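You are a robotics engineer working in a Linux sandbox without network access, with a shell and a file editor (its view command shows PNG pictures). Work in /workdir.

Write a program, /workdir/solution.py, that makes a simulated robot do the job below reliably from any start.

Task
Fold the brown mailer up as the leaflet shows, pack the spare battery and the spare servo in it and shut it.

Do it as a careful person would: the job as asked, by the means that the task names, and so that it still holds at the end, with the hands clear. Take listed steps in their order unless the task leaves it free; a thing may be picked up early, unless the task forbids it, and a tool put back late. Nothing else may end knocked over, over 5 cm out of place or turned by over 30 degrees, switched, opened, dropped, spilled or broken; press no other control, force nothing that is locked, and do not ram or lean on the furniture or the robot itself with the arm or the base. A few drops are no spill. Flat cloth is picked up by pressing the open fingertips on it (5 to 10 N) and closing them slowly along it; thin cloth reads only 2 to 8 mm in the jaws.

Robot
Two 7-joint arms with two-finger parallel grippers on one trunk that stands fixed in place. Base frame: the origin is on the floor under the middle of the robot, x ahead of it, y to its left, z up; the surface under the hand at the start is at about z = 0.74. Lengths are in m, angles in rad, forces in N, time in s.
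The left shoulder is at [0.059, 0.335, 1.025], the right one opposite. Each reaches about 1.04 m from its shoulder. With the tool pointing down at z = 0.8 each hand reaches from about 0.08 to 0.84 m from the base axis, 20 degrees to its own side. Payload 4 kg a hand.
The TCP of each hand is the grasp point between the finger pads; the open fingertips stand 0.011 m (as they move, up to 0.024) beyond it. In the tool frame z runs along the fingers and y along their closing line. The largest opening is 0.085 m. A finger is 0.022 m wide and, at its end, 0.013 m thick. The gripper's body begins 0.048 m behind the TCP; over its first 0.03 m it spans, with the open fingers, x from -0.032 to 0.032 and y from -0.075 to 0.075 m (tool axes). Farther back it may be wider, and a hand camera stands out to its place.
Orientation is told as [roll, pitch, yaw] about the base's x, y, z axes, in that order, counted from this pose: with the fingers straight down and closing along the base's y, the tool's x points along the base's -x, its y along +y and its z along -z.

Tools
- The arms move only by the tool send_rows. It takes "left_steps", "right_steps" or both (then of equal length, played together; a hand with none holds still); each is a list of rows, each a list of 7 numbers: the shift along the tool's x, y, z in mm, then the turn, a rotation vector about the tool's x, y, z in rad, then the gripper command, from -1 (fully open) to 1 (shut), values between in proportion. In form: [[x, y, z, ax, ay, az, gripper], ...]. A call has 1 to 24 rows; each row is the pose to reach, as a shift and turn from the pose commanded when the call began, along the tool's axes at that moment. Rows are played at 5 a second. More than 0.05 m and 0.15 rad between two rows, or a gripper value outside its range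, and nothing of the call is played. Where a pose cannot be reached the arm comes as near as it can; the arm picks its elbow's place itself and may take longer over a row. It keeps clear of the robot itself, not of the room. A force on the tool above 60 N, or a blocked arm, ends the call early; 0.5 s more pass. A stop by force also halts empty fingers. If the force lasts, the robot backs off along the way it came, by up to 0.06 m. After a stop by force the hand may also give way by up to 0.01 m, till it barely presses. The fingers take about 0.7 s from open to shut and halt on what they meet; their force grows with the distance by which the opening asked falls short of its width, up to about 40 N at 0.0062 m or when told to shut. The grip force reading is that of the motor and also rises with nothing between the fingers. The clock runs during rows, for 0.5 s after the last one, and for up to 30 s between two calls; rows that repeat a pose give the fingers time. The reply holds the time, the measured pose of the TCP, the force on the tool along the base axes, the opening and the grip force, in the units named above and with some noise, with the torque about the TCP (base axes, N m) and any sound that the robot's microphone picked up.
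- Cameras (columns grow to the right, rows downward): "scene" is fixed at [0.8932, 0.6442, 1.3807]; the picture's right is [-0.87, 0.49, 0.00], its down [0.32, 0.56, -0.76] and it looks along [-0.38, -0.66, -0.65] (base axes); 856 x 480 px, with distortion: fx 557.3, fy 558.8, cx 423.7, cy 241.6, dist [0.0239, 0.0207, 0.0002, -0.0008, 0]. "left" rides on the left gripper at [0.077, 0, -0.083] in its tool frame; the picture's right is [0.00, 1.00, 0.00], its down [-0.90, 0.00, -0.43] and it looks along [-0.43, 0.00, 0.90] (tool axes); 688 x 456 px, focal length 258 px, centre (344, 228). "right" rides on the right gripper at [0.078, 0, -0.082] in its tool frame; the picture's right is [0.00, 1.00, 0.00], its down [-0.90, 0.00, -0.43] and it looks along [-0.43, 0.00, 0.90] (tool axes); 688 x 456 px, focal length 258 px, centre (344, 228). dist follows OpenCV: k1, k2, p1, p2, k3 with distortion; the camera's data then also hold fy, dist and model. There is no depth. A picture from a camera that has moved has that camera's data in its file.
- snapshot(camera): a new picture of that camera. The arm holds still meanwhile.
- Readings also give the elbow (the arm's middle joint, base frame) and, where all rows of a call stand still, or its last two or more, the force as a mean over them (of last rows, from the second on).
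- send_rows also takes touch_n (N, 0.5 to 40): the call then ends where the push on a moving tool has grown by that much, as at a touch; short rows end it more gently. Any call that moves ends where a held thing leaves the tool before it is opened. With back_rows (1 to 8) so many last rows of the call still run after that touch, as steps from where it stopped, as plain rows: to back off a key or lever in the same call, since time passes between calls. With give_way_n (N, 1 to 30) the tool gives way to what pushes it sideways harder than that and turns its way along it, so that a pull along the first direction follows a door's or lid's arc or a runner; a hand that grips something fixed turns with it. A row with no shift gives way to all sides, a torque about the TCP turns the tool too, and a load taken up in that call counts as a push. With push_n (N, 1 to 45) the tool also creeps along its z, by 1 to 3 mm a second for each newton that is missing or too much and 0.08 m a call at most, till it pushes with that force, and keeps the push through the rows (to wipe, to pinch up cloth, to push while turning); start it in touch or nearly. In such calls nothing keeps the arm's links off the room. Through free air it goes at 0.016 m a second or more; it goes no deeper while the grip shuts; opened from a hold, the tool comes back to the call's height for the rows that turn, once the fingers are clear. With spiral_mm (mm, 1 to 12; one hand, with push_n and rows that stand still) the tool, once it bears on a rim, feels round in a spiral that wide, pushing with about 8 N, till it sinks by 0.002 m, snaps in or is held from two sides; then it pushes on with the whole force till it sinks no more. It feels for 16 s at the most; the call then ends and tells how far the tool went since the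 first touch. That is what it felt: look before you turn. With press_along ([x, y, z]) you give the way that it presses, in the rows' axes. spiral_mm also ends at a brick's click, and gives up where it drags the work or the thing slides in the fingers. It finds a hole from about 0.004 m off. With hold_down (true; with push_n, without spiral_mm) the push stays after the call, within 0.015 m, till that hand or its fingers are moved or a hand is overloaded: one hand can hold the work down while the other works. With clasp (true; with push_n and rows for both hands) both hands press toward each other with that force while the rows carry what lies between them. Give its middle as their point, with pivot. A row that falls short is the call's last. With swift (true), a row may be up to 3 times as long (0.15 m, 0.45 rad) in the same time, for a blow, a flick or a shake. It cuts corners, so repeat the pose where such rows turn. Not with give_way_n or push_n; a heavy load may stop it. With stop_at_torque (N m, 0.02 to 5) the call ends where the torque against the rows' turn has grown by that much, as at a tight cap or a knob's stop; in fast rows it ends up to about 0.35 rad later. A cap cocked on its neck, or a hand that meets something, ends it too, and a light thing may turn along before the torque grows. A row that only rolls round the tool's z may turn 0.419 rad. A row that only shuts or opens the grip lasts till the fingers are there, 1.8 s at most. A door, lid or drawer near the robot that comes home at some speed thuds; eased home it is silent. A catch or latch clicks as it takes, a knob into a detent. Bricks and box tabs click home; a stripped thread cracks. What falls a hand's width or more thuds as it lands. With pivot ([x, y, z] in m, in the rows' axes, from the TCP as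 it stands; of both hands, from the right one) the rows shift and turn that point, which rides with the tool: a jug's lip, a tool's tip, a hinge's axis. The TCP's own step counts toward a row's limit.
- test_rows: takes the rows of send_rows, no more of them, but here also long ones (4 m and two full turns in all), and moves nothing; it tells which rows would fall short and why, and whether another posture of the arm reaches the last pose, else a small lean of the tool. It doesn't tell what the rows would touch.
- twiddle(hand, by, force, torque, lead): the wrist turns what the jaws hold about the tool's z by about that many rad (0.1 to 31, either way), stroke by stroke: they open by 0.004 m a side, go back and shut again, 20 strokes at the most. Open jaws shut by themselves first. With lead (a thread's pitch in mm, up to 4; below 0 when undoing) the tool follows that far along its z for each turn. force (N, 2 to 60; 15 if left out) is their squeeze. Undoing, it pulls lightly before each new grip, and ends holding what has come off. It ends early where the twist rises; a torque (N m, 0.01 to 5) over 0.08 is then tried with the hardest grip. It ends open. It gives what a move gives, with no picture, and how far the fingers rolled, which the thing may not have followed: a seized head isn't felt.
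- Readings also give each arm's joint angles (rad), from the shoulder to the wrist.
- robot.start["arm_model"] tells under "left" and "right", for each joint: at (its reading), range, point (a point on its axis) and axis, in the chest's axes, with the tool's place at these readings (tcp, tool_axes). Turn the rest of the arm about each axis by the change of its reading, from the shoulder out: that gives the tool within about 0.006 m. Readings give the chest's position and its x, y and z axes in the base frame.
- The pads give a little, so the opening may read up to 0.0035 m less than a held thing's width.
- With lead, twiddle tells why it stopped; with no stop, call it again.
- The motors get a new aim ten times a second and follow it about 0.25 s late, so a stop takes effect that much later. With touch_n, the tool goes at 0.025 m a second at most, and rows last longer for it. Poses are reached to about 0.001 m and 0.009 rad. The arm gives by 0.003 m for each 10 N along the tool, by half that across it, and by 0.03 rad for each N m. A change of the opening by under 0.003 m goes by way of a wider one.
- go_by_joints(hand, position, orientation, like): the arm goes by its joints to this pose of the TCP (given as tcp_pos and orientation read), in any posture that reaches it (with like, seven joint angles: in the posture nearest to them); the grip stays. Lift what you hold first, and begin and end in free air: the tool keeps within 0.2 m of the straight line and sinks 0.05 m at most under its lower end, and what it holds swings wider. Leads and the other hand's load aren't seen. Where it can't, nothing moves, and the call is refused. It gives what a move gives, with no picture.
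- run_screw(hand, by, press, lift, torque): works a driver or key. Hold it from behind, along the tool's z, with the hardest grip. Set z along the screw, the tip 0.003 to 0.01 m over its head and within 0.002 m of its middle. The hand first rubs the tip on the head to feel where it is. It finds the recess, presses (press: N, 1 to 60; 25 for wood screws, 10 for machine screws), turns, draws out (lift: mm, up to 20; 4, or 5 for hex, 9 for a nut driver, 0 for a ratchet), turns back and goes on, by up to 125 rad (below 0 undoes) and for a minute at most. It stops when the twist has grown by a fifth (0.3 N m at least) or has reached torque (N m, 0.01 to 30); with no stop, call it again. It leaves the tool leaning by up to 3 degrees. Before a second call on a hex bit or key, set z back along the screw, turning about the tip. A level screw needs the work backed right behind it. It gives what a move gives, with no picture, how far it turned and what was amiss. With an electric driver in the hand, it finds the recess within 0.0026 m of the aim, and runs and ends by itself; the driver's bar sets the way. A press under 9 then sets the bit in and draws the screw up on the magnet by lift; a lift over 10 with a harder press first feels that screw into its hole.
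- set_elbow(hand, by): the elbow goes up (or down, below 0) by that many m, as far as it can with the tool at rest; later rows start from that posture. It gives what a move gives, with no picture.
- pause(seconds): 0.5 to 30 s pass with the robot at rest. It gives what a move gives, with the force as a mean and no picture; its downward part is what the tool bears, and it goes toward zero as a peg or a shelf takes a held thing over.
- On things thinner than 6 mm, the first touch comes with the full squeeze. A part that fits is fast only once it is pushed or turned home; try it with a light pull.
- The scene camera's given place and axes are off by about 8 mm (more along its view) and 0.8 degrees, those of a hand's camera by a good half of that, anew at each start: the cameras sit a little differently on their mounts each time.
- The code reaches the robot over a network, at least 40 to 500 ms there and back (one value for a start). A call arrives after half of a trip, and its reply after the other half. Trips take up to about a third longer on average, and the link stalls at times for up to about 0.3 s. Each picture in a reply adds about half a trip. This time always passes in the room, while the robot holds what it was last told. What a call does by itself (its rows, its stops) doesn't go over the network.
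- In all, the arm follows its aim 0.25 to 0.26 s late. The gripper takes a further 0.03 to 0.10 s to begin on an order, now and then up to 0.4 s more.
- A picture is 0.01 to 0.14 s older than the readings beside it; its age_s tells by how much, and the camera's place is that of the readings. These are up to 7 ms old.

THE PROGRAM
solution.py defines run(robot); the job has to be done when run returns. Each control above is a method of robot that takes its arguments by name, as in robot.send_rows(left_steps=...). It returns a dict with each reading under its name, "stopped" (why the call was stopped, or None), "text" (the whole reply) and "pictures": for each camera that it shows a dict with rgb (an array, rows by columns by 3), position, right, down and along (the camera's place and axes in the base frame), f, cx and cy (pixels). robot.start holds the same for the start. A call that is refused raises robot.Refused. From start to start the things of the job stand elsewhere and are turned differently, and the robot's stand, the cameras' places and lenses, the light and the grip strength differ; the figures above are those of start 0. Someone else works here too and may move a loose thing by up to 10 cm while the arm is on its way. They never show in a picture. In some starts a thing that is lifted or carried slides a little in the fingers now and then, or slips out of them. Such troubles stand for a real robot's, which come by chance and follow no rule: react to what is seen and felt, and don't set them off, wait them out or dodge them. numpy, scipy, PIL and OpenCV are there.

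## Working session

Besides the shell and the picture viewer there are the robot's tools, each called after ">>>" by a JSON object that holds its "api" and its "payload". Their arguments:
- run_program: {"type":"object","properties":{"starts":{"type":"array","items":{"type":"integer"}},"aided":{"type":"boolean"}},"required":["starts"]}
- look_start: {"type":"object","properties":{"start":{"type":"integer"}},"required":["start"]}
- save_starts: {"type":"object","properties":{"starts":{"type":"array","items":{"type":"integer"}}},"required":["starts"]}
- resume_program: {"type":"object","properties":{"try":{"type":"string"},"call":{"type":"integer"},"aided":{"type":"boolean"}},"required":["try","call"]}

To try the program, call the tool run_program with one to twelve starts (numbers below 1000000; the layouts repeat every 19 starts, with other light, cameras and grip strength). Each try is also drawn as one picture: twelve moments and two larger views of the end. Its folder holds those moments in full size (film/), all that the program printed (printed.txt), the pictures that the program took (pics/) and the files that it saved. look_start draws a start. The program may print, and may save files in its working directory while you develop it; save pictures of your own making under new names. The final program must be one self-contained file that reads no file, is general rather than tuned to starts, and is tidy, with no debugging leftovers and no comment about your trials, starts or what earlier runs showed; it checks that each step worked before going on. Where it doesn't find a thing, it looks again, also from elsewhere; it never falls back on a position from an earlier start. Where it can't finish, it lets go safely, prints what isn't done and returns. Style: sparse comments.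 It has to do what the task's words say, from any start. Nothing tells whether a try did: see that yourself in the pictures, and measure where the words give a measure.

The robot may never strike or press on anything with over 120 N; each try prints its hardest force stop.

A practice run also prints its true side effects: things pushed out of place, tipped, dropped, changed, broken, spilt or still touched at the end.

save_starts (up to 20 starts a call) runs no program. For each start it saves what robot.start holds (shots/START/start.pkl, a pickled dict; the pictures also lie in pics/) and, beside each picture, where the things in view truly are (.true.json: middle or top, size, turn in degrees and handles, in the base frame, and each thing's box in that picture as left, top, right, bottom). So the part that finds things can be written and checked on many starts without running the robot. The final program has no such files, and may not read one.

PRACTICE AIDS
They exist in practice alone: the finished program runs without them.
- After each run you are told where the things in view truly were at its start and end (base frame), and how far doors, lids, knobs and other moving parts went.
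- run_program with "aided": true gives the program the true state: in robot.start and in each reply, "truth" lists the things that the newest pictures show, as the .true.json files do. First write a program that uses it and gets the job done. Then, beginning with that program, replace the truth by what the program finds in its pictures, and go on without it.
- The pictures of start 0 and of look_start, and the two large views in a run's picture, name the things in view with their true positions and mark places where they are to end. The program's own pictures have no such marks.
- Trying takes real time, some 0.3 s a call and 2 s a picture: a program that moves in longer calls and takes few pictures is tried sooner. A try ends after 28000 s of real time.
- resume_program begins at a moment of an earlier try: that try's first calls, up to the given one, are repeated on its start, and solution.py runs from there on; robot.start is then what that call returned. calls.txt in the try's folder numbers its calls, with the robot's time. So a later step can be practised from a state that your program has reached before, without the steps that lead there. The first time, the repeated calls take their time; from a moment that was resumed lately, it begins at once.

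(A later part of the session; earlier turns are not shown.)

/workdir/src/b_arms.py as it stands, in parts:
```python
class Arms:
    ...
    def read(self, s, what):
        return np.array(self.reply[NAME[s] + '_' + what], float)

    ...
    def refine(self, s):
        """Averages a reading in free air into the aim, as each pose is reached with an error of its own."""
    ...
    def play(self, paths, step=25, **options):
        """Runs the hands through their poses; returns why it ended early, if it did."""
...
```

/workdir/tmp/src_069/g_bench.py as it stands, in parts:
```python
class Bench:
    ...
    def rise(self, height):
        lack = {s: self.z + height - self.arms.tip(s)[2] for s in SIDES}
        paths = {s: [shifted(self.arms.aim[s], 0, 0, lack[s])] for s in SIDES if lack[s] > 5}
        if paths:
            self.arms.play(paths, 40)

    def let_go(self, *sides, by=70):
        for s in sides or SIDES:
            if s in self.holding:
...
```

```bash
cd /workdir; cat src/b_arms.py src/g_bench.py
```

```text
class Arms:
    """Moves the hands through poses given in the base frame."""
    WRIST = 311
    EASY_POSTURE = [-.2, .4, -.5, 1.4, .2, 1.4, -.3]
    SCATTER = np.diag([.8, .8, .8, .0025, .0025, .0025]) ** 2

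    def __init__(self, robot):
        self.robot, self.reply, self.heard = robot, robot.start, ''
        chest, models = V(*robot.start['chest position']), robot.start['arm_model']
        self.shoulder = {s: (chest + models[NAME[s]]['point'][1]) * 1000 for s in SIDES}
        self.aim = {s: self.pose(s) for s in SIDES}
        self.aim_error = {s: (self.aim[s][0], self.SCATTER) for s in SIDES}

    def call(self, tool, **arguments):
        reply = getattr(self.robot, tool)(**arguments)
        self.heard += ''.join(re.findall(r'^heard.*', reply['text'], re.M))
        if tool != 'snapshot':
            self.reply = reply
        return reply

    def read(self, s, what):
        return np.array(self.reply[NAME[s] + '_' + what], float)

    def force(self, s):
        return self.read(s, 'ft_force')

    def gap(self, s):
        return float(self.read(s, 'finger_gap')) * 1000

    def pose(self, s):
        R = Rotation.from_euler('xyz', self.read(s, 'orientation')).as_matrix() @ DOWN
        return self.read(s, 'tcp_pos') * 1000, R, min(85, self.gap(s))

    def tip(self, s):
        p, R, gap = self.pose(s)
        return p + R[:, 2] * tip_length(gap)

    def scatter(self, s):
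        return self.SCATTER * max(1, norm(self.force(s)) - 1) ** 2

    def sync(self, s):
        self.aim[s] = opened(self.pose(s), self.aim[s][2])
        self.aim_error[s] = self.aim[s][0], self.scatter(s)

    def refine(self, s):
        """Averages a reading in free air into the aim, as each pose is reached with an error of its own."""
        (p, R, gap), (true_p, true_R, _), (last, error) = self.aim[s], self.pose(s), self.aim_error[s]
        if norm(true_p - p) > 5:
            self.sync(s)
        elif norm(p - last) > 25:
            lever = np.eye(6)
            lever[:3, 3:] = np.cross(np.eye(3), p - last).T
            error = lever @ error @ lever.T
            gain = error @ np.linalg.inv(error + self.scatter(s))
            step = gain @ np.r_[true_p - p, turn_of(true_R @ R.T)]
            self.aim[s], self.aim_error[s] = (p + step[:3], rotvec(step[3:]) @ R, gap), (p, error - gain @ error)

    def wait(self, seconds):
        self.call('pause', seconds=seconds)

    def to_wrist(self, s, p, R):
        return p - self.WRIST * R[:, 2] - self.shoulder[s]

    def stretch(self, s, p, R=DOWN):
        return lengths(self.to_wrist(s, p, R))

    def twist(self, s, pose):
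        """The hand's heading, counted from the way that its arm points: about the angle of its last joint."""
        return wrap(s * (heading_and_lean(pose[1])[0] - bearing(self.to_wrist(s, *pose[:2]))) - 20) + 20

    def rest(self, s):
        return V(430, -s * 270, 1050), hand(0), 85

    def flipped(self, s):
        return abs(self.read(s, 'joint angles')[[0, 2, 4]]).max() > 2.1

    def unwind(self, s):
        """Rises and goes to the rest pose by the joints, in a posture that is far from their ends."""
        p, R, _ = self.rest(s)
        self.play({s: [shifted(self.aim[s], 0, 0, max(0, p[2] - 30 - self.aim[s][0][2]))]}, 40)
        orientation = Rotation.from_matrix(R @ DOWN).as_euler('xyz').tolist()
        self.call('go_by_joints', hand=NAME[s], position=(p / 1000).tolist(), orientation=orientation,
                  like=self.EASY_POSTURE)
        self.sync(s)

    def raise_elbow(self, s):
        """Brings back an elbow that has drifted far to either side."""
        axis = unit(self.to_wrist(s, *self.aim[s][:2]))
        up, arm = unit(Z - axis * axis[2]), self.read(s, 'elbow') * 1000 - self.shoulder[s]
        high, out = arm @ up, arm @ np.cross(axis, up) * s
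        swivel = bearing((high, out))
        if not -25 < swivel < 50:
            by = (np.hypot(out, high) * cosd(np.clip(swivel, 0, 25)) - high) * up[2]
            self.call('set_elbow', hand=NAME[s], by=float(by) / 1000)

    def fill(self, paths, step):
        """Rows for the hands in step with each other; a shorter path waits at its end."""
        rows, last = {s: [] for s in paths}, {s: self.aim[s] for s in paths}
        for i in range(max(map(len, paths.values()), default=0)):
            goal = {s: path[min(i, len(path) - 1)] for s, path in paths.items()}
            turn = {s: turn_of(last[s][1].T @ goal[s][1]) for s in paths}
            n = int(max(max(norm(goal[s][0] - last[s][0]) / step, norm(turn[s]) / .14) for s in paths)) + 1
            for s, k in itertools.product(paths, np.arange(1, n + 1) / n):
                (p0, R0, g0), (p1, _, g1) = last[s], goal[s]
                rows[s].append((p0 + (p1 - p0) * k, R0 @ rotvec(turn[s] * k), g0 + (g1 - g0) * k))
            last = goal
        return rows

    def row(self, s, pose):
        (p0, R0, _), (p, R, gap) = self.aim[s], pose
        return V(*R0.T @ (p - p0), *turn_of(R0.T @ R), np.clip(1 - gap / 42.5, -1, 1)).tolist()

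    def play(self, paths, step=25, **options):
        """Runs the hands through their poses; returns why it ended early, if it did."""
        rows = self.fill(paths, step)
        while any(rows.values()):
            batch = {s: path[:24] for s, path in rows.items()}
            steps = {NAME[s] + '_steps': [self.row(s, pose) for pose in path] for s, path in batch.items()}
            self.call('send_rows', **steps, **options)
            text, stopped = self.reply['text'], self.reply['stopped']
            self.aim.update({s: path[-1] for s, path in batch.items()})
            stopped = stopped or next((why for why in ('out of reach', 'as much as was asked') if why in text), None)
            if stopped or 'push_n' in options:
                for s in rows:
                    self.sync(s)
            if stopped and ('held thing left' not in stopped or options):
                return stopped
            if stopped:
                done = max(1, int(re.search(r'row (\d+)', stopped).group(1)) - 1)
                rest = {s: path[done:] or path[-1:] for s, path in rows.items()}
                rows = self.fill(rest, 48)
            else:
                rows = {s: path[24:] for s, path in rows.items()}
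        return None

    def glide(self, s, goal, top):
        """Up to `top`, across while turning the way that the last joint allows, and down to the goal."""
        (p0, R0, g0), (p1, R1, g1) = self.aim[s], goal
        (a0, lean0), (a1, lean1) = heading_and_lean(R0), heading_and_lean(R1)
        twist, q = self.twist(s, self.aim[s]), np.degrees(self.read(s, 'joint angles'))
        if abs(q[4]) < 90:
            twist += 360 * round((q[6] + q[4] * cosd(q[5]) - twist) / 360)
        turn = wrap(a1 - a0) + 360 * round((s * (self.twist(s, goal) - twist) - wrap(a1 - a0)) / 360)
        lowest, highest = max(top, min(p0[2], p1[2])), max(top, p0[2], p1[2])
        n = int(max(norm((p1 - p0)[:2]) / 42, (abs(np.radians(turn)) + norm(lean1 - lean0)) / .135)) + 1
        across = []
        for k in np.linspace(0, 1, n + 1):
            p = V(*(p0 + (p1 - p0) * k)[:2], highest)
            R = rotvec(lean0 + (lean1 - lean0) * k) @ hand(a0 + turn * k)
            while self.stretch(s, p, R) > 700 and p[2] > lowest + 5:
                p[2] -= 5
            across.append((p, R, g0 + (g1 - g0) * k))
        return ([(V(*p0[:2], z), R0, g0) for z in sweep(p0[2], across[0][0][2], 42)[1:]] + across[1:]
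                + [(V(*p1[:2], z), R1, g1) for z in sweep(across[-1][0][2], p1[2], 35)[1:]])

    def room(self, plan):
        """How near the hands come to each other, up to a safe distance, if these paths are played in turn."""
        poses, least = dict(self.aim), 40
        for paths in plan:
            for k in range(max(map(len, paths.values()))):
                poses.update({s: path[min(k, len(path) - 1)] for s, path in paths.items()})
                least = min(least, clearance(poses[RIGHT], hand_points(poses[LEFT])))
        return least

    def reach(self, goals, top=0, again=True):
        """Moves through free air: both hands at once, or one after the other if that keeps them farther apart."""
        paths = {s: self.glide(s, goal, top) for s, goal in goals.items()}
        plans = [[paths]] + [[{s: paths[s]}, {-s: paths[-s]}] for s in paths if -s in paths]
        for paths in max(plans, key=self.room):
            stopped = self.play(paths, 48)
            if stopped == 'out of reach' and again:
                for s in [s for s in paths if f'{NAME[s]} hand out of reach' in self.reply['text']]:
                    self.unwind(s)
                return self.reach(goals, top, False)
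            check(not stopped, f'a hand did not get to its place ({stopped})')
        for s in goals:
            self.refine(s)
            self.raise_elbow(s)

    def bear(self, s, force, shift=None):
        """Pushes straight down and keeps that push while the other hand works."""
        path = [self.aim[s]] * 8 if shift is None else [shifted(self.aim[s], *shift * k) for k in (.5, 1, 1, 1)]
        self.play({s: path}, push_n=force, hold_down=True, press_along=(-Z @ self.aim[s][1]).tolist())

    def lift(self, *sides, by=60, gap=None):
        """Takes the load off, opens if asked to, and rises."""
        paths = {}
        for s in sides:
            load = self.force(s) * (norm(self.force(s)) > 3)
            free = shifted(self.aim[s], *load * V(.8, .8, .4))
            paths[s] = [shifted(self.aim[s], *load * V(.4, .4, .2)), free, free]
            if gap is not None:
                free = opened(free, gap)
                paths[s] += [free, free]
            paths[s] += [shifted(free, 0, 0, z) for z in (4, 12, by)]
        self.play(paths)
        for s in sides:
            self.refine(s)


class Bench:
    """The two hands, and what their cameras last told about the table, the mailer and the items."""

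    def __init__(self, robot):
        self.arms = Arms(robot)
        self.mount = {s: np.zeros(6) for s in SIDES}
        self.z, self.frame, self.table, self.places, self.carried = 740., None, None, [], None
        self.angles, self.doubt, self.items, self.packed, self.holding = {}, {}, {}, {}, {}

    def view(self, s):
        picture = self.arms.call('snapshot', camera=NAME[s])['pictures'][NAME[s]]
        return View(picture, s, self.mount[s], [self.arms.pose(k) for k in SIDES])

    def views_from(self, x, y, apart, height, heading):
        self.arms.reach({s: (V(x, y - s * apart, self.z + height), hand(s * heading), 85) for s in SIDES})
        return [self.view(s) for s in SIDES]

    def scan(self):
        """Looks over the table, farther to each side if need be, till the flat blank is found."""
        for y in 30, -110, 170:
            views = self.views_from(430, y, 150, 350, 180) + self.views_from(510, y + 30, 170, 300, 0)
            frame, score = find_blank(views, self.z)
            if score > .15:
                return views, frame
        raise Failed('the flat mailer was not found')

    def survey(self):
        """Finds the flat blank and the items, maps the table and corrects the cameras' mounts."""
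        views, frame = self.scan()
        x, y, _ = frame.to_base((0, 50, 0))
        views += self.views_from(max(x, 400), y, 120, 200, -90)
        self.frame = fit(views, frame, {}, {}, spans=(14, 14, 8, 5, 3, 3), calibrate=True)[0]
        shares = [fit([view], self.frame, {}, {}, spans=(2,))[2] for view in views[-2:]]
        check(min(shares) > .6, 'the mailer has moved')
        s = self.nearer_hand(self.frame.origin)
        over = put(self.frame.to_base((0, 30, 25)), hand(-s * 90))
        self.arms.reach({s: over, -s: shifted(self.arms.aim[-s], 0, s * 80, 0)})
        check(self.arms.play({s: [shifted(over, 0, 0, -45)]}, step=2, touch_n=3), 'the table was not felt')
        self.arms.wait(.5)
        self.z = self.arms.tip(s)[2] - 3
        self.arms.lift(s)
        self.frame = fit(views, Frame(*self.frame.origin[:2], self.frame.yaw, self.z), {}, {}, calibrate=True)[0]
        self.confirm()
        self.find_items(views)
        self.table = Table(views, self.frame, list(self.items.values()))

    def find_items(self, views):
        for item in sorted(ITEMS.keys() - self.packed.keys()):
            last = self.items.get(item, self.frame.origin)
            spot = find_item(views, item, self.frame, last)
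            if spot is None:
                spot = find_item(views + self.views_from(400, 0, 220, 350, 90), item, self.frame, last)
            check(spot is not None, f'the {item} was not found')
            self.items[item] = spot

    def overview(self, unsure=()):
        """Looks at the mailer from high above."""
        self.let_go()
        x, y, _ = self.frame.origin
        self.rise(230)
        views = self.views_from(np.clip(x + 40, 430, 520), np.clip(y, -60, 100), 150, 290, 0)
        try:
            self.locate(views, dict(unsure))
        except Failed:
            views = self.views_from(430, 30, 150, 350, 180)
            self.locate(views, dict(unsure))
        return views

    def inspect(self, *sides, unsure):
        """Looks at the upper parts of the box from the front and the side."""
        self.reach({s: put((s * 165, -80, 190), hand(0, 45, 0, s), 85) for s in sides})
        self.look(unsure=unsure)

    def look(self, *sides, unsure=()):
        self.locate([self.view(s) for s in sides or SIDES], dict(unsure))

    def locate(self, views, unsure):
        """Updates the frame and the angles. `unsure` gives the ranges of the creases that may be anywhere."""
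        known = ~BLANK.beyond(unsure)
        spread = {name: 5 if len(views) > 1 else 1 for name, a in self.angles.items() if a and name[0] != 'top'}
        frame, angles, share = fit(views, self.frame, self.angles, spread, known)
        enough, good = (.3, .5) if self.holding else (.5, .8)
        for reach in (120,) if self.holding else (120, 300):
            if share < enough or reach == 120 and (share < good or frame.apart(self.frame) > 8):
                again = fit(views, search(views, self.frame, self.angles, known, reach), self.angles, spread, known)
                if again[2] > share + .07:
                    frame, angles, share = again
        check(share > enough, 'the mailer is not in sight')
        for k, (name, (low, high)) in enumerate(unsure.items()):
            panels = BLANK.beyond([name]) & ~BLANK.beyond(list(unsure)[k + 1:])
            angles[name] = max(sweep(low, high, 2), key=lambda a: sum(
                view.support(frame, {**angles, name: a}, panels) for view in views))
            spread[name] = 3
        if unsure:
            frame, angles, _ = fit(views, frame, angles, spread, spans=(6, 4, 3))
        self.frame, self.angles = frame, angles

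    def angle(self, *names):
        return [self.angles.get(name, 0) for name in names]

    def room_at(self, pose):
        """How far the hand keeps from the card, at this pose in the room and on its way down to it."""
        card = self.frame.to_base(BLANK.filling(self.angles))
        return min(clearance(withdrawn(pose, d), card[card[:, 2] > self.z + 8]) for d in (0, 40, 80, 120))

    def nearer_hand(self, point):
        return min(SIDES, key=lambda s: norm(point - self.arms.shoulder[s]))

    def reach(self, goals, top=0):
        self.arms.reach({s: self.frame.pose(pose) for s, pose in goals.items()}, self.z + top)

    def arrive(self, goals, top=0):
        """Brings the hands to poses at the mailer and makes sure that it is still there."""
        self.reach(goals, top)
        self.confirm()

    def confirm(self):
        before = self.frame
        self.look()
        check(self.frame.apart(before) < 20, 'the mailer has moved')

    def move(self, s, poses, step=25):
        stopped = self.arms.play({s: [self.frame.pose(pose) for pose in poses]}, step)
        check(not stopped, f'the {NAME[s]} hand was stopped ({stopped})')

    def rise(self, height):
        lack = {s: self.z + height - self.arms.tip(s)[2] for s in SIDES}
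        paths = {s: [shifted(self.arms.aim[s], 0, 0, lack[s])] for s in SIDES if lack[s] > 5}
        self.arms.play(paths, 40)
        for s in paths:
            self.arms.refine(s)

    def let_go(self, *sides, by=70):
        for s in sides or SIDES:
            if s in self.holding:
                self.arms.lift(s, by=by, gap=self.holding.pop(s))

    def hold_flat(self, s, spot, R, force, bias, other, top):
        """Presses the blank on the table, leaning against the push that is to come."""
        pose = put((*spot, bulge(R, -Z) + 5), R)
        self.arrive({s: shifted(pose, 0, 0, 35), -s: other}, top)
        self.holding[s] = None
        self.move(s, [shifted(pose, 0, 0, 12), shifted(pose, 0, 0, 3), pose])
        self.arms.bear(s, force)
        if any(bias):
            self.arms.bear(s, force, .8 * (self.frame.R @ V(*bias, 0) + self.arms.force(s) * (1, 1, 0)))

    def hold_front(self, s, other, place):
        """Pinches the front wall, takes the mailer to its place by it and presses it down."""
        def pinch(z, gap):
            return opened(put((s * 42, -46.5 - 40 * cosd(self.angles['front']), z), hand(0, 20, 0, s)), gap)

        if s in self.holding:
            return self.arrive({-s: other})
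        self.let_go(-s)
        self.arrive({s: pinch(85, 26), -s: shifted(other, -s * 40, 0, 30)}, 150)
        self.holding[s] = 26
        self.move(s, [pinch(75, 26), pinch(35, 26), pinch(35, 26), pinch(35, 0), pinch(35, 0)])
        check(self.arms.gap(s) < 8, 'the front wall was not pinched')
        if self.frame.apart(place) > 20:
            self.frame = place
            self.reach({-s: shifted(other, -s * 40, 0, 80)})
            self.move(s, [pinch(35, 0)] * 2, 10)
        self.arms.bear(s, 12)
        self.arrive({-s: other})

    def hold_rim(self, s, other):
        """Presses on top of a side wall."""
        def rim(above):
            return put((s * 79.8, -15, 58.5 + above), hand(0, 15, -20, s), 0, (-4, 0))

        if s in self.holding:
            return self.arrive({-s: other})
        self.let_go(-s)
        self.arrive({s: rim(25), -s: other}, 150)
        self.holding[s] = None
        self.move(s, [rim(6), rim(2)])
        self.arms.bear(s, 35)
        self.look()
```

```bash
cd /workdir; python3 - <<'E'
p='src/b_arms.py'; s=open(p).read(); s=s.replace("max(map(len, paths.values()), default=0)","max(map(len, paths.values()))"); open(p,'w').write(s)
p='src/g_bench.py'; s=open(p).read()
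s=s.replace("""        self.arms.play(paths, 40)
        for s in paths:
            self.arms.refine(s)
""","""        if paths:
            self.arms.play(paths, 40)
        for s in paths:
            self.arms.refine(s)
"""); open(p,'w').write(s)
E
cat src/h_job.py; grep -h 'aim rms' runs/072_*/log.txt
```

```text
class Job(Bench):
    # Pairs of opposite edges to clasp: on the flat blank, and once its back stands.
    CLASPS = [[((117, 68), (-117, 68)), ((28, 236), (28, -98.5))], [((189, 24), (-189, 24))]]
    # Spots beside the blank that the fingers need.
    FLAT_ROOM = [(-140, 68, 0), (140, 68, 0), (0, 265, 0), (0, -125, 0)]
    SIDE_ROOM = [(s * x, y, 0) for s in SIDES for x, y in ((225, -26), (215, 0), (215, 24), (150, 75), (150, -75))]

    def lay_out(self):
        self.survey()
        self.places = self.table.work_places(self.arms)

    def sight(self, s, item):
        """Looks at the item from near by. Returns the best grasp and the item's offset from that."""
        spot = self.items[item]
        near = bool(self.angles) and norm(spot - self.frame.to_base((0, 50, 0))) < 240
        heading = 180 - s * 80
        hovers = [put(spot + (200 if near else 110) * Z - 45 * hand(a)[:, 0], hand(a), 70)
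                  for a in heading + s * V(0, 50, -50, 100)]
        self.arms.reach({s: min(hovers, key=self.table.crowding), -s: self.arms.rest(-s)},
                        self.z + (230 if self.angles else 35))
        found = find_grip(self.view(s), item, spot)
        check(found, f'the {item} has moved')
        grip, offset = found
        self.items[item] = grip.to_base((0, offset, 12))
        ways = sorted([found, (grip.moved(0, 0, 180), -offset)], key=lambda way: abs(wrap(way[0].yaw - 90 - heading)))
        cramped = any(0 < norm(p - self.items[item]) < 72 for p in self.items.values())
        gap = ITEMS[item].width + (11 if cramped else 22)
        grasps = [(way.pose(opened(put((0, 0, 5.5), hand(-90, lean, -8)), gap)), offset)
                  for lean in (0, 12, -12) for way, offset in ways]
        costs = [max(self.table.crowding(pose), 1) + near * max(8 - self.room_at(pose), 0) for pose, _ in grasps]
        return grasps[np.argmin(costs)]

    def pick(self, s, item, pose):
        self.arms.reach({s: withdrawn(pose, 120)})
        self.holding[s] = pose[2]
        check(not self.arms.play({s: [withdrawn(pose, 22)]}), f'the hand met something over the {item}')
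        check(not self.arms.play({s: [pose]}, step=5, touch_n=5), f'a finger came down on the {item}')
        self.arms.play({s: [opened(pose, gap) for gap in (ITEMS[item].width + 6, ITEMS[item].width, 0, 0)]})
        check(self.arms.gap(s) > 10, f'the {item} was not gripped')
        self.carried = s, item, self.arms.aim[s]
        self.arms.play({s: [withdrawn(self.arms.aim[s], d) for d in (5, 25)]})

    def put_down(self, s, item, pose):
        """Lowers the held item till it rests, opens a little and draws back."""
        self.arms.play({s: [shifted(pose, 0, 0, 14)]})
        self.carried = None
        check(self.arms.gap(s) > 10, f'the {item} slipped out')
        self.holding[s] = gap = self.arms.gap(s) + 10
        self.arms.play({s: [shifted(pose, 0, 0, -1)]}, step=3, touch_n=4)
        self.arms.play({s: [withdrawn(opened(self.arms.aim[s], gap), d) for d in (0, 0, 0, 6, 20, 75)]})
        del self.holding[s]

    def set_down(self, s, item, pose):
        self.arms.reach({s: shifted(pose, 0, 0, 25)}, self.z + (254 if self.angles else 60))
        self.put_down(s, item, pose)

    def clear_way(self, taken):
        """Sets aside an item that lies in the area taken, if there is one."""
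        room = self.table.distance(~taken)
        for item, spot in sorted(self.items.items(), key=lambda entry: -abs(entry[1][1])):
            if self.table.at(room, spot) < 38:
                others = [p for other, p in self.items.items() if other != item]
                s, place = self.table.parking(taken, spot, others, self.arms)
                if self.table.at(room, place) < self.table.at(room, spot) + 12:
                    continue
                pose, _ = self.sight(s, item)
                self.pick(s, item, pose)
                turns = [rot(Z, a) for a in (0, 45, -45, 90, -90, 135, -135, 180)]
                poses = [(place + R @ (pose[0] - self.items[item]), R @ pose[1], 0) for R in turns]
                self.set_down(s, item, min(poses, key=self.table.crowding))
                return True
        return False

    def herd(self, stage):
        """Clears the way and slides the blank, stroke by stroke, to the place for this stage."""
        goal, filling = self.places[stage], BLANK.filling({}, 8)
        near_half = np.vstack([filling[filling[:, 1] < 100], self.SIDE_ROOM])
        outline = near_half if stage else np.vstack([filling, self.FLAT_ROOM])
        for _ in range(9):
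            self.find_items(self.overview())
            route = self.table.route(self.frame, goal, outline)
            later = [] if stage else self.table.route(goal, self.places[1], near_half)
            taken = self.table.mask([f.to_base(outline) for f in route] + [f.to_base(near_half) for f in later])
            if self.clear_way(self.table.grown(taken, 6)):
                continue
            if self.frame.apart(goal) >= 8:
                route, clasp = max((self.clasp(route, ends) for ends in self.CLASPS[stage]), key=lambda c: len(c[0]))
                self.slide(route, clasp, 80 + 70 * stage)
            if self.frame.apart(goal) < 8:
                return
        raise Failed('the mailer did not get to its place')

    def clasp(self, route, ends):
        """As much of the route as the hands can follow at these two edges, and their poses there."""
        right, left = sorted((V(*end, 0) for end in ends), key=lambda end: self.frame.to_base(end)[1])
        spot, out = {RIGHT: right, LEFT: left}, {s: s * unit(right - left) for s in SIDES}

        def within_reach(frame):
            tips = {s: frame.to_base(spot[s] + 11 * out[s] + 24 * Z) for s in SIDES}
            return (frame.R @ out[LEFT])[1] > cosd(58) and all(
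                250 < self.arms.stretch(s, tip) < 715 and tip[0] > 190 for s, tip in tips.items())

        route = list(itertools.takewhile(within_reach, route))

        def pose(s, play, z):
            middle = route[len(route) // 2]
            ahead = middle.R.T @ (middle.to_base(spot[s]) - self.arms.shoulder[s])
            return put(spot[s] + (11 + play) * out[s] + z * Z, hand(bearing(out[s] * np.sign(out[s] @ ahead))))

        return route, pose

    def slide(self, route, clasp, top):
        """Takes the blank between two fingertips and moves it along the route."""
        check(len(route) > 1, 'the mailer is out of reach')
        self.arrive({s: clasp(s, 9, 45) for s in SIDES}, top)
        close = (7, 15), (7, 4), (7, 0), (3, -.5), (0, -.5), (-2, -.5), (-2, -.5)
        stopped = self.arms.play({s: [self.frame.pose(clasp(s, *key)) for key in close]
                                  + [f.pose(clasp(s, *close[-1])) for f in route[1:] + route[-1:]] for s in SIDES})
        check(not stopped, f'the hands were stopped while sliding the mailer ({stopped})')
        self.frame, leave = route[-1], ((0, 0), (4, 1), (6, 10), (6, 90))
        self.arms.play({s: [self.frame.pose(clasp(s, *key)) for key in leave] for s in SIDES})
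        self.look()

    def pry(self, s, hinge, out, length, R, overlap, limit):
        """Lifts a flat flap by friction on its cut edge, so that it stays a little bent."""
        def pose(a, inset, z):
            return put(V(*hinge, z) + (length - inset) * swung(out, a) + 11 * out, R)

        self.reach({s: pose(0, -5, 14)})
        push = (-5, 4), (-5, .5), (-2, 0), (0, -1), (3, -2), (.7 * overlap, -3), (overlap, -3.5), (overlap, -3.5)
        self.move(s, [pose(0, *key) for key in push])
        self.move(s, [pose(a, overlap, min(a, 30) / 10 - 3.5) for a in (2, 4, 6, *sweep(9, limit, 4), limit)])
        away = pose(limit - 5, -10, 0)
        self.move(s, [pose(limit, overlap / 2, 0), pose(limit, -2, 0), away, shifted(away, *20 * out + 25 * Z)])

    def first_hand(self):
        return LEFT if self.places[0].origin[1] < 0 else RIGHT

    def raise_front(self):
        s, R = self.first_hand(), hand(90)

        def pose(a):
            return under(V(s * 36, -46.5, 1.5), -Y, a, 52, R)

        self.doubt = {'front': (0, 100)} if self.angles else {}
        if self.frame.apart(self.places[0]) > 20:
            self.herd(0)
        self.hold_flat(-s, (-s * 28, 28), hand(135, -20, 26, s), 35, (0, -5), put((-s * 28, -125, 70), R), 120)
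        self.look(unsure=self.doubt)
        self.doubt = {'front': (0, 100)}
        if self.angle('front')[0] < 14:
            self.pry(s, (-s * 28, -46.5), -Y, 52, R, 9, 55)
            self.look(unsure={'front': (0, 46)})
            check(self.angles['front'] > 12, 'the front wall did not lift')
        path = [pose(a) for a in (*sweep(self.angles['front'], 150, 10), 150)]
        self.move(s, [shifted(path[0], 0, y, z) for y, z in ((-22, 10), (-20, 0), (-8, 0))] + path)
        self.arms.wait(8)
        self.move(s, [pose(a) for a in (140, 128, 116, *sweep(104, 70, 6))])
        self.arms.lift(s)
        self.let_go()
        self.angles.update({'front': 86, ('front ear', RIGHT): -10, ('front ear', LEFT): -10})
        self.look(unsure={'front': (0, 110)})
        check(self.angles['front'] > 76, 'the front wall did not stay up')

    def raise_back(self):
        s, self.doubt = -self.first_hand(), {'back': (0, 100), 'tuck': (0, 80)}
        back, tuck = self.angle('back', 'tuck')
        if back > 50:
            return
        if back < 15 and self.frame.apart(self.places[0]) > 25:
            self.herd(0)
        if back < 15 and tuck < 35:
            self.bend_tuck(s)
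        ready = shifted(back_grip(s, back, 56), 0, 11, 60)
        self.hold_flat(-s, (-s * 160, 0), hand(90, 28, 0, -s), 30, (0, 0), ready, 140)
        self.look()
        self.holding[s] = 56
        close = (11, 56), (6, 42), (2, 28), (0, 14), (0, 0), (0, 0), (0, 0)
        self.move(s, [shifted(back_grip(s, back, gap), 0, y, 0) for y, gap in close])
        self.move(s, [back_grip(s, a) for a in sweep(back + 4, 137, 6)])
        self.arms.wait(6)
        self.move(s, [back_grip(s, a) for a in sweep(130, 80, 8)] + [back_grip(s, 80, gap) for gap in (20, 40, 60, 60)]
                  + [shifted(back_grip(s, 80, 60), 0, 0, 60)])
        del self.holding[s]
        self.let_go()
        self.angles.update(back=78, lid=1, tuck=6)
        self.overview({'back': (0, 100)})
        check(self.angles['back'] > 50, 'the back wall did not stay up')

    def bend_tuck(self, s):
        """Stands the tuck up, to give the fingers something to take the back by."""
        R, hinge, ready = hand(-90, -5, 0, -s), V(s * 15, 189.1, 1.5), put((s * 30, 260, 120), hand(-90))
        self.reach({s: shifted(ready, s * 30, -5, 40)}, 150)
        self.hold_flat(-s, (-s * 25, 155), hand(-62, 15, -30, -s), 30, (0, 4), ready, 150)
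        self.look()
        if self.angle('tuck')[0] < 14:
            self.pry(s, hinge[:2], Y, 47, hand(-90), 9, 48)
            self.look(unsure={'tuck': (0, 46)})
            check(self.angles['tuck'] > 10, 'the tuck did not lift')
        up = [under(hinge, Y, a, 47, R) for a in (*sweep(self.angles['tuck'], 105, 9), 105)]
        down = [under(hinge, Y, a, 47, R) for a in sweep(95, 45, 10)]
        self.move(s, [shifted(up[0], 0, y, z) for y, z in ((14, 10), (12, 0), (5, 0))] + up)
        self.move(s, down + [shifted(down[-1], 0, 10, z) for z in (10, 60)])
        self.look(unsure={'tuck': (0, 80)})
        self.let_go(by=100)
        check(self.angles['tuck'] > 32, 'the tuck did not stay up')

    def fold_ear(self, s, end):
        wall = 'back' if end > 0 else 'front'
        ear = wall + ' ear', s
        self.doubt = {'back': (45, 95), ear: (-30, 120)}
        self.hold_front(-s, ear_view(s), self.places[1])

        def pose(a):
            return ear_pose(s, end, self.angles[wall], a)

        start = np.clip(self.angle(ear)[0], -25, 40)
        behind = shifted(pose(start), 0, end * 8, 0)
        self.reach({s: shifted(behind, s * 45, 0, 45)})
        self.move(s, [shifted(behind, s * 25, 0, 5), behind] + [pose(a) for a in (*sweep(start, 160, 12), 160)])
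        self.arms.wait(5)
        self.move(s, [pose(a) for a in sweep(150, 80, 8)]
                  + [shifted(pose(75), s * x, 0, z) for x, z in ((10, 0), (45, 40), (55, 70))])
        self.angles[ear] = 90
        self.look(unsure=self.doubt)
        check(self.angles[ear] > 70, f'the {NAME[s]} {ear[0]} did not stay in')

    def roll_side(self, s):
        outer, ears = ('outer', s), {(wall + ' ear', s): (40, 120) for wall in ('front', 'back')}
        self.doubt = {'back': (45, 95), outer: (0, 96), ('inner', s): (0, 100)}
        self.hold_front(-s, ear_view(s), self.places[1])
        if self.angle(outer)[0] < 30:
            self.look(unsure=ears)
            for end, a in zip((-1, 1), self.angle(*ears)):
                if a < 83:
                    self.fold_ear(s, end)
            self.raise_side(s)
        if self.angles[outer] < 80:
            self.iron(s)
        if self.angles['back'] < 78:
            self.hold_back(-s)
        self.lock(s)

    def raise_side(self, s):
        outer, top, inner = ('outer', s), ('top', s), ('inner', s)
        self.doubt = {'back': (45, 95), outer: (0, 96), inner: (0, 100)}
        self.angles[top] = 0
        self.arms.bear(-s, 22)
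        if self.angle(inner)[0] < 16:
            self.arrive({s: put((s * 205, -26, 80), hand(180, 0, 0, s))})
            self.pry(s, (s * 133, -26), s * X, 55.3, hand(180, 0, 0, s), 8, 61)
            self.look(unsure={inner: (0, 50)})
            check(self.angles[inner] > 12, f'the {NAME[s]} side did not lift')
        o, i = self.angle(outer, inner)
        keys = [(o, 0, i, 15, 15), (o + 3, 4, i + 15, 17, 17), (o + 22, 7, i + 17, 18, 20), (60, 7, i + 17, 17, 16),
                (93, 10, i + 17, 15, 12), (92, 15, 95, 14, 12)]
        path = [side_pose(s, *key) for key in keyed(keys, 7)]
        self.reach({s: shifted(path[0], s * 15, 0, 30)})
        self.move(s, [shifted(path[0], s * x, 0, 0) for x in (15, 5)] + path)
        self.arms.wait(1)
        leave = (0, 12), (5, 26), (15, 42), (35, 58), (65, 66), (95, 60)
        self.move(s, [shifted(path[-1], s * x, 0, z) for x, z in leave])
        self.angles[top] = 3
        self.look(unsure={outer: (0, 80), inner: (0, 80)})
        check(self.angles[outer] > 30, f'the {NAME[s]} side did not stay up')

    def iron(self, s):
        """Creases the top strip, which is too narrow to fold along with the inner wall."""
        o, t, i = self.angle(('outer', s), ('top', s), ('inner', s))
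        path = [side_pose(s, *key) for key in keyed([(o, t, i, 45, 30), (90, t + 3, i + 3, 45, 30)], 8)]
        keys = (10, 30, 5), (20, 30, 12), (35, 28, 18), (55, 20, 22), (75, 8, 26), (92, 0, 30)
        self.reach({s: shifted(path[0], s * 15, 0, 0)})
        self.move(s, path + [iron_pose(s, *key) for key in keys for _ in range(3)])
        self.arms.wait(6)
        leave = (0, 2), (4, 10), (12, 22), (20, 40), (20, 55)
        self.move(s, [shifted(iron_pose(s, 90, 0, 0), s * x, 0, z) for x, z in leave])
        self.angles['top', s] = 52
        self.look(unsure={'back': (45, 95)})

    def hold_back(self, s):
        """Holds the back wall upright by its ear, so that the other ear lies wholly inside the side wall."""
        self.let_go(s)
        self.arrive({s: ear_grip(s, self.angles['back'], 28, 50)})
        back = self.angles['back']
        self.holding[s] = 26
        self.move(s, [ear_grip(s, back, gap) for gap in (28, 28, 0, 0)])
        self.move(s, [shifted(ear_grip(s, a, 0), 0, 0, -3) for a in (*sweep(back, 88, 5), 88)])
        self.angles['back'] = 88
        self.look(unsure={'back': (45, 95)})
        check(self.angles['back'] > 80, 'the back wall did not come upright')

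    def lock(self, s):
        """Swings the inner wall down between the open fingers and drags its tab into the slot."""
        keys = [(45, 44, 32, 44), (70, 44, 27, 44), (91, 45, 18, 40), (91, 37, 10, 38), (91, 30, 4, 32),
                (91, 26, 0, 24), (91, 27, 0, 20), (91, 28, 0, 16), (91, 29, 0, 12), (91, 31, 0, 8), (91, 31, 0, 4)]
        path = [straddle(s, *key) for key in keyed(keys[2 * (self.angles['outer', s] > 80):], 7)]
        self.reach({s: shifted(path[0], s * 10, 0, 55)})
        self.holding[s], self.arms.heard = 30, ''
        self.move(s, [shifted(path[0], s * x, 0, z) for x, z in ((5, 25), (3, 10))] + path)
        for height in 25, 19, 13, 7, 1:
            if 'click' not in self.arms.heard:
                self.move(s, [straddle(s, 91, height, 0, 4)])
        self.let_go(s)
        self.angles.update({('outer', s): 90, ('top', s): 85, ('inner', s): 94})
        self.look(unsure={('outer', s): (30, 96)})
        if self.angles['outer', s] > 80:
            seat = put((s * 74, 0, 61), hand(270, 0, -10, s))
            self.move(s, [shifted(seat, 0, 0, z) for z in (25, 12, 3, 0)])
            self.arms.bear(s, 35)
            self.arms.lift(s)
        self.let_go()
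        self.angles.update({('top', s): 90, ('inner', s): 90})
        check('click' in self.arms.heard, f'the tab of the {NAME[s]} side did not click home')

    def settle(self):
        """Takes the box to the place where both hands can get at its lid."""
        if self.frame.apart(self.places[2]) > 25:
            self.hold_front(LEFT, put((170, -40, 130), hand(0, 10)), self.places[2])
            self.let_go()

    def pack(self, item):
        self.settle()
        if not self.peer_in(item):
            self.find_items(self.overview())
        if item in self.packed:
            return
        s = self.nearer_hand(self.items[item])
        grasp, offset = self.sight(s, item)
        if self.room_at(grasp) < 4 and not self.in_box(item):
            away = self.frame.moved(*80 * unit((self.frame.origin - self.items[item])[:2]))
            self.hold_front(-s, put((s * 230, -40, 200), hand(90)), away)
            self.let_go()
            grasp, offset = self.sight(s, item)
        check(self.room_at(grasp) > 0, f'there is no room to grip the {item}')
        self.pick(s, item, grasp)
        x, y, _ = self.frame.from_base(self.items[item])
        slot = -np.sign(sum(self.packed.values()) or s)
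        pose = put((slot * 27, 8 - offset, 12.5), hand(-90, -slot * 12, -8))
        above = withdrawn(pose, 70)
        if y > 40:
            x = np.copysign(max(abs(x), 200), x)
            self.arms.reach({s: (self.frame.to_base((x, y, above[0][2])), *self.arms.aim[s][1:])})
        self.reach({s: shifted(above, np.clip(x, -200, 200) - above[0][0], -10, 0)})
        check(self.arms.gap(s) > 10, f'the {item} slipped out')
        self.look(-s)
        self.items[item] = self.frame.to_base((slot * 27, 8, 15))
        self.reach({s: above})
        self.put_down(s, item, self.frame.pose(pose))
        self.peer_in(item)
        check(item in self.packed, f'the {item} does not lie well in the box')

    def in_box(self, item):
        return (abs(self.frame.from_base(self.items[item])[:2]) < (78, 50)).all()

    def peer_in(self, item):
        """Whether the item is in the box. It counts as packed if it leaves room for the wings and the tuck."""
        if not self.in_box(item):
            return False
        s = min(SIDES, key=lambda s: norm(self.arms.aim[s][0] - self.frame.origin))
        self.arms.reach({s: self.frame.pose(put((-s * 55, -15, 175), hand(0, 0, 0, s))), -s: self.arms.rest(-s)})
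        view = self.view(s)
        self.locate([view], {})
        found = find_grip(view, item, self.frame.to_base((0, 0, 15)))
        if found:
            grip, offset = found
            self.items[item] = grip.to_base((0, offset, 12))
            corners = self.frame.from_base(grip.to_base([(i * 15, offset + j * 22, 0) for i in SIDES for j in SIDES]))
            if abs(corners[:, 0]).max() < 60 and corners[:, 1].min() > -32:
                self.packed[item] = corners[:, 0].mean()
        return bool(found)

    def fold_wing(self, s):
        self.doubt = {('wing', s): (0, 120)}
        self.settle()
        self.hold_rim(-s, shifted(wing_pose(s, *self.angle('back', 'lid'), 0), s * 60, 10, 20))
        back, lid = self.angle('back', 'lid')
        start, inward = wing_pose(s, back, lid, 0), lid_axes(back, lid)[2]
        keys = [(back, lid, 0), (back + 1, 8, 12), (back + 1, 12, 40), (back + 1, 9, 75), (back, 4, 100),
                (back, 0, 130), (back, 0, 163)]
        self.move(s, [shifted(start, s * 60, 10, 0)] + [shifted(start, *s * x * X - 10 * inward) for x in (30, 0)]
                  + [wing_pose(s, *key) for key in keyed(keys, 8)])
        self.arms.wait(6)
        path = [wing_pose(s, back, 0, a) for a in (152, 140, 128, 116, 108, 101, 95, 89, 83, 77, 70)]
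        self.move(s, path + [shifted(path[-1], s * 50, 0, 20)])
        self.angles['wing', s] = 95
        self.reach({s: put((s * 100, -110, 200), hand(180, 0, 0, s), 85)})
        self.look(unsure=self.doubt)
        check(self.angles['wing', s] > 84, f'the {NAME[s]} wing did not stay in')

    def fold_tuck(self):
        self.doubt = {'tuck': (0, 90)}
        self.settle()
        self.hold_rim(LEFT, tuck_grip(*self.angle('back', 'lid', 'tuck'), 40, 90))
        back, lid, tuck = self.angle('back', 'lid', 'tuck')

        def grip(a, gap=0, away=0):
            return tuck_grip(back, lid, a, gap, away)

        self.holding[RIGHT] = 40
        self.move(RIGHT, [grip(tuck, 40, 55)] + [grip(tuck, gap) for gap in (40, 20, 0, 0)]
                  + [grip(a) for a in sweep(tuck, 100, 7)])
        self.arms.wait(3)
        self.move(RIGHT, [grip(a) for a in sweep(93, 62, 7)] + [grip(55, gap) for gap in (16, 32, 32)]
                  + [grip(55, 32, 90)])
        del self.holding[RIGHT]
        self.angles['tuck'] = 53
        self.inspect(RIGHT, unsure=self.doubt)
        check(self.angles['tuck'] > 35, 'the tuck did not stay bent')

    def shut_lid(self):
        """Tips the lid with the rear finger while the front one bends the tuck in past the front wall."""
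        self.doubt = {'lid': (0, 100), 'tuck': (30, 100)}
        self.settle()
        self.hold_rim(LEFT, put((130, 0, 260), hand(180, 20), 80))
        back, lid = self.angle('back', 'lid')
        keys = [(back + lid, 15, 0, 80), (115, 20, -6, 80)] if back + lid < 115 else [(back + lid, 25, -14, 80)]
        keys += [(145, 25, -14, 80), (145, 25, -13, 56)]
        keys += [corner_key(*key) for key in ((144, 75), (143, 95), (143, 133), (143, 133), (151, 133), (158, 118))]
        keys += [(158, 25, 15, 48), (170, 28, 5, 52), (184, 30, 0, 56)]
        path = [corner_pose(back, *key) for pair in zip(keys, keys[1:]) for key in keyed(pair, 6)]
        self.reach({RIGHT: shifted(path[0], 0, 8, 70)})
        self.move(RIGHT, [shifted(path[0], 0, 8, 0)] + path)
        self.arms.wait(8)
        self.move(RIGHT, [shifted(path[-1], 0, 0, z) for z in (3, 6, 9, 12, 16, 24, 40, 80)])
        self.angles.update(front=86, back=90, lid=91, tuck=88)
        self.check_lid()

    def square_up(self):
        """Pushes the back and the front wall upright, as the tuck's spring spreads them."""
        for end in 1, -1:
            path = [against(V(26, end * 46.5, 1.5), end * Y, a, 52, 14, hand(180, 20)) for a in sweep(76, 97, 3)]
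            above = shifted(path[0], 0, end * 5, 100)
            self.hold_rim(LEFT, above)
            self.move(RIGHT, [shifted(above, 0, 0, -70)] + path + path[::-1] + [above])
        self.angles.update(front=90, back=90)
        self.check_lid()

    def check_lid(self):
        self.let_go()
        self.arms.wait(3)
        self.inspect(*SIDES, unsure={'lid': (0, 102)})
        check(sum(self.angle('back', 'lid')) > 168, 'the lid did not stay shut')

    def release(self):
        """Puts back what is being carried and frees both hands."""
        for s in SIDES:
            self.arms.sync(s)
        carried, self.carried = self.carried, None
        if carried and self.arms.gap(carried[0]) > 10:
            self.set_down(*carried)
        for s in SIDES:
            self.holding.setdefault(s, None)
        self.let_go()
        self.rise(230)

    def stages(self):
        return [('finding the things', self.lay_out),
                ('raising the front wall', self.raise_front),
                ('raising the back wall', self.raise_back),
                ('moving the mailer back', self.herd, 1),
                *[(f'folding the {NAME[s]} {wall} ear', self.fold_ear, s, end)
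                  for s in SIDES for wall, end in (('front', -1), ('back', 1))],
                *[(f'rolling the {NAME[s]} side', self.roll_side, s) for s in (LEFT, RIGHT)],
                *[(f'packing the {item}', self.pack, item) for item in ITEMS],
                ('folding the left wing', self.fold_wing, LEFT),
                ('folding the tuck', self.fold_tuck),
                ('folding the right wing', self.fold_wing, RIGHT),
                ('shutting the lid', self.shut_lid),
                ('squaring the box', self.square_up)]

    def attempt(self, name, stage, *args):
        """Runs a stage; after a mishap it lets go, finds the mailer again and tries anew."""
        self.doubt = {}
        for tries in range(6):
            try:
                if tries:
                    self.release()
                if tries and self.table:
                    self.overview(self.doubt)
                for s in SIDES:
                    if s not in self.holding and self.arms.flipped(s):
                        self.arms.unwind(s)
                stage(*args)
                return True
            except (Failed, ValueError, cv2.error, self.arms.robot.Refused) as trouble:
                print(f'{name}: {trouble}')
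        return False


def run(robot):
    job = Job(robot)
    stages = job.stages()
    while stages and job.attempt(*stages[0]):
        stages.pop(0)
    if stages:
        job.attempt('letting go', job.release)
        print('Not done: ' + ', '.join(stage[0] for stage in stages))
    else:
        print('The mailer is folded, packed and shut.')
  aim rms [1.92, 1.4, 1.24] 64
  aim rms [0.68, 0.51, 0.61] 52
  aim rms [0.92, 1.15, 1.07] 58
  aim rms [0.63, 0.66, 0.65] 58
  aim rms [1.25, 1.49, 1.39] 52
  aim rms [0.62, 0.6, 0.6] 52
  aim rms [0.66, 0.73, 0.59] 45
  aim rms [0.95, 0.89, 0.87] 52
  aim rms [0.53, 0.68, 0.56] 52
  aim rms [0.59, 0.49, 0.77] 52
  aim rms [0.64, 0.7, 0.39] 45
  aim rms [0.73, 0.61, 0.51] 34
```

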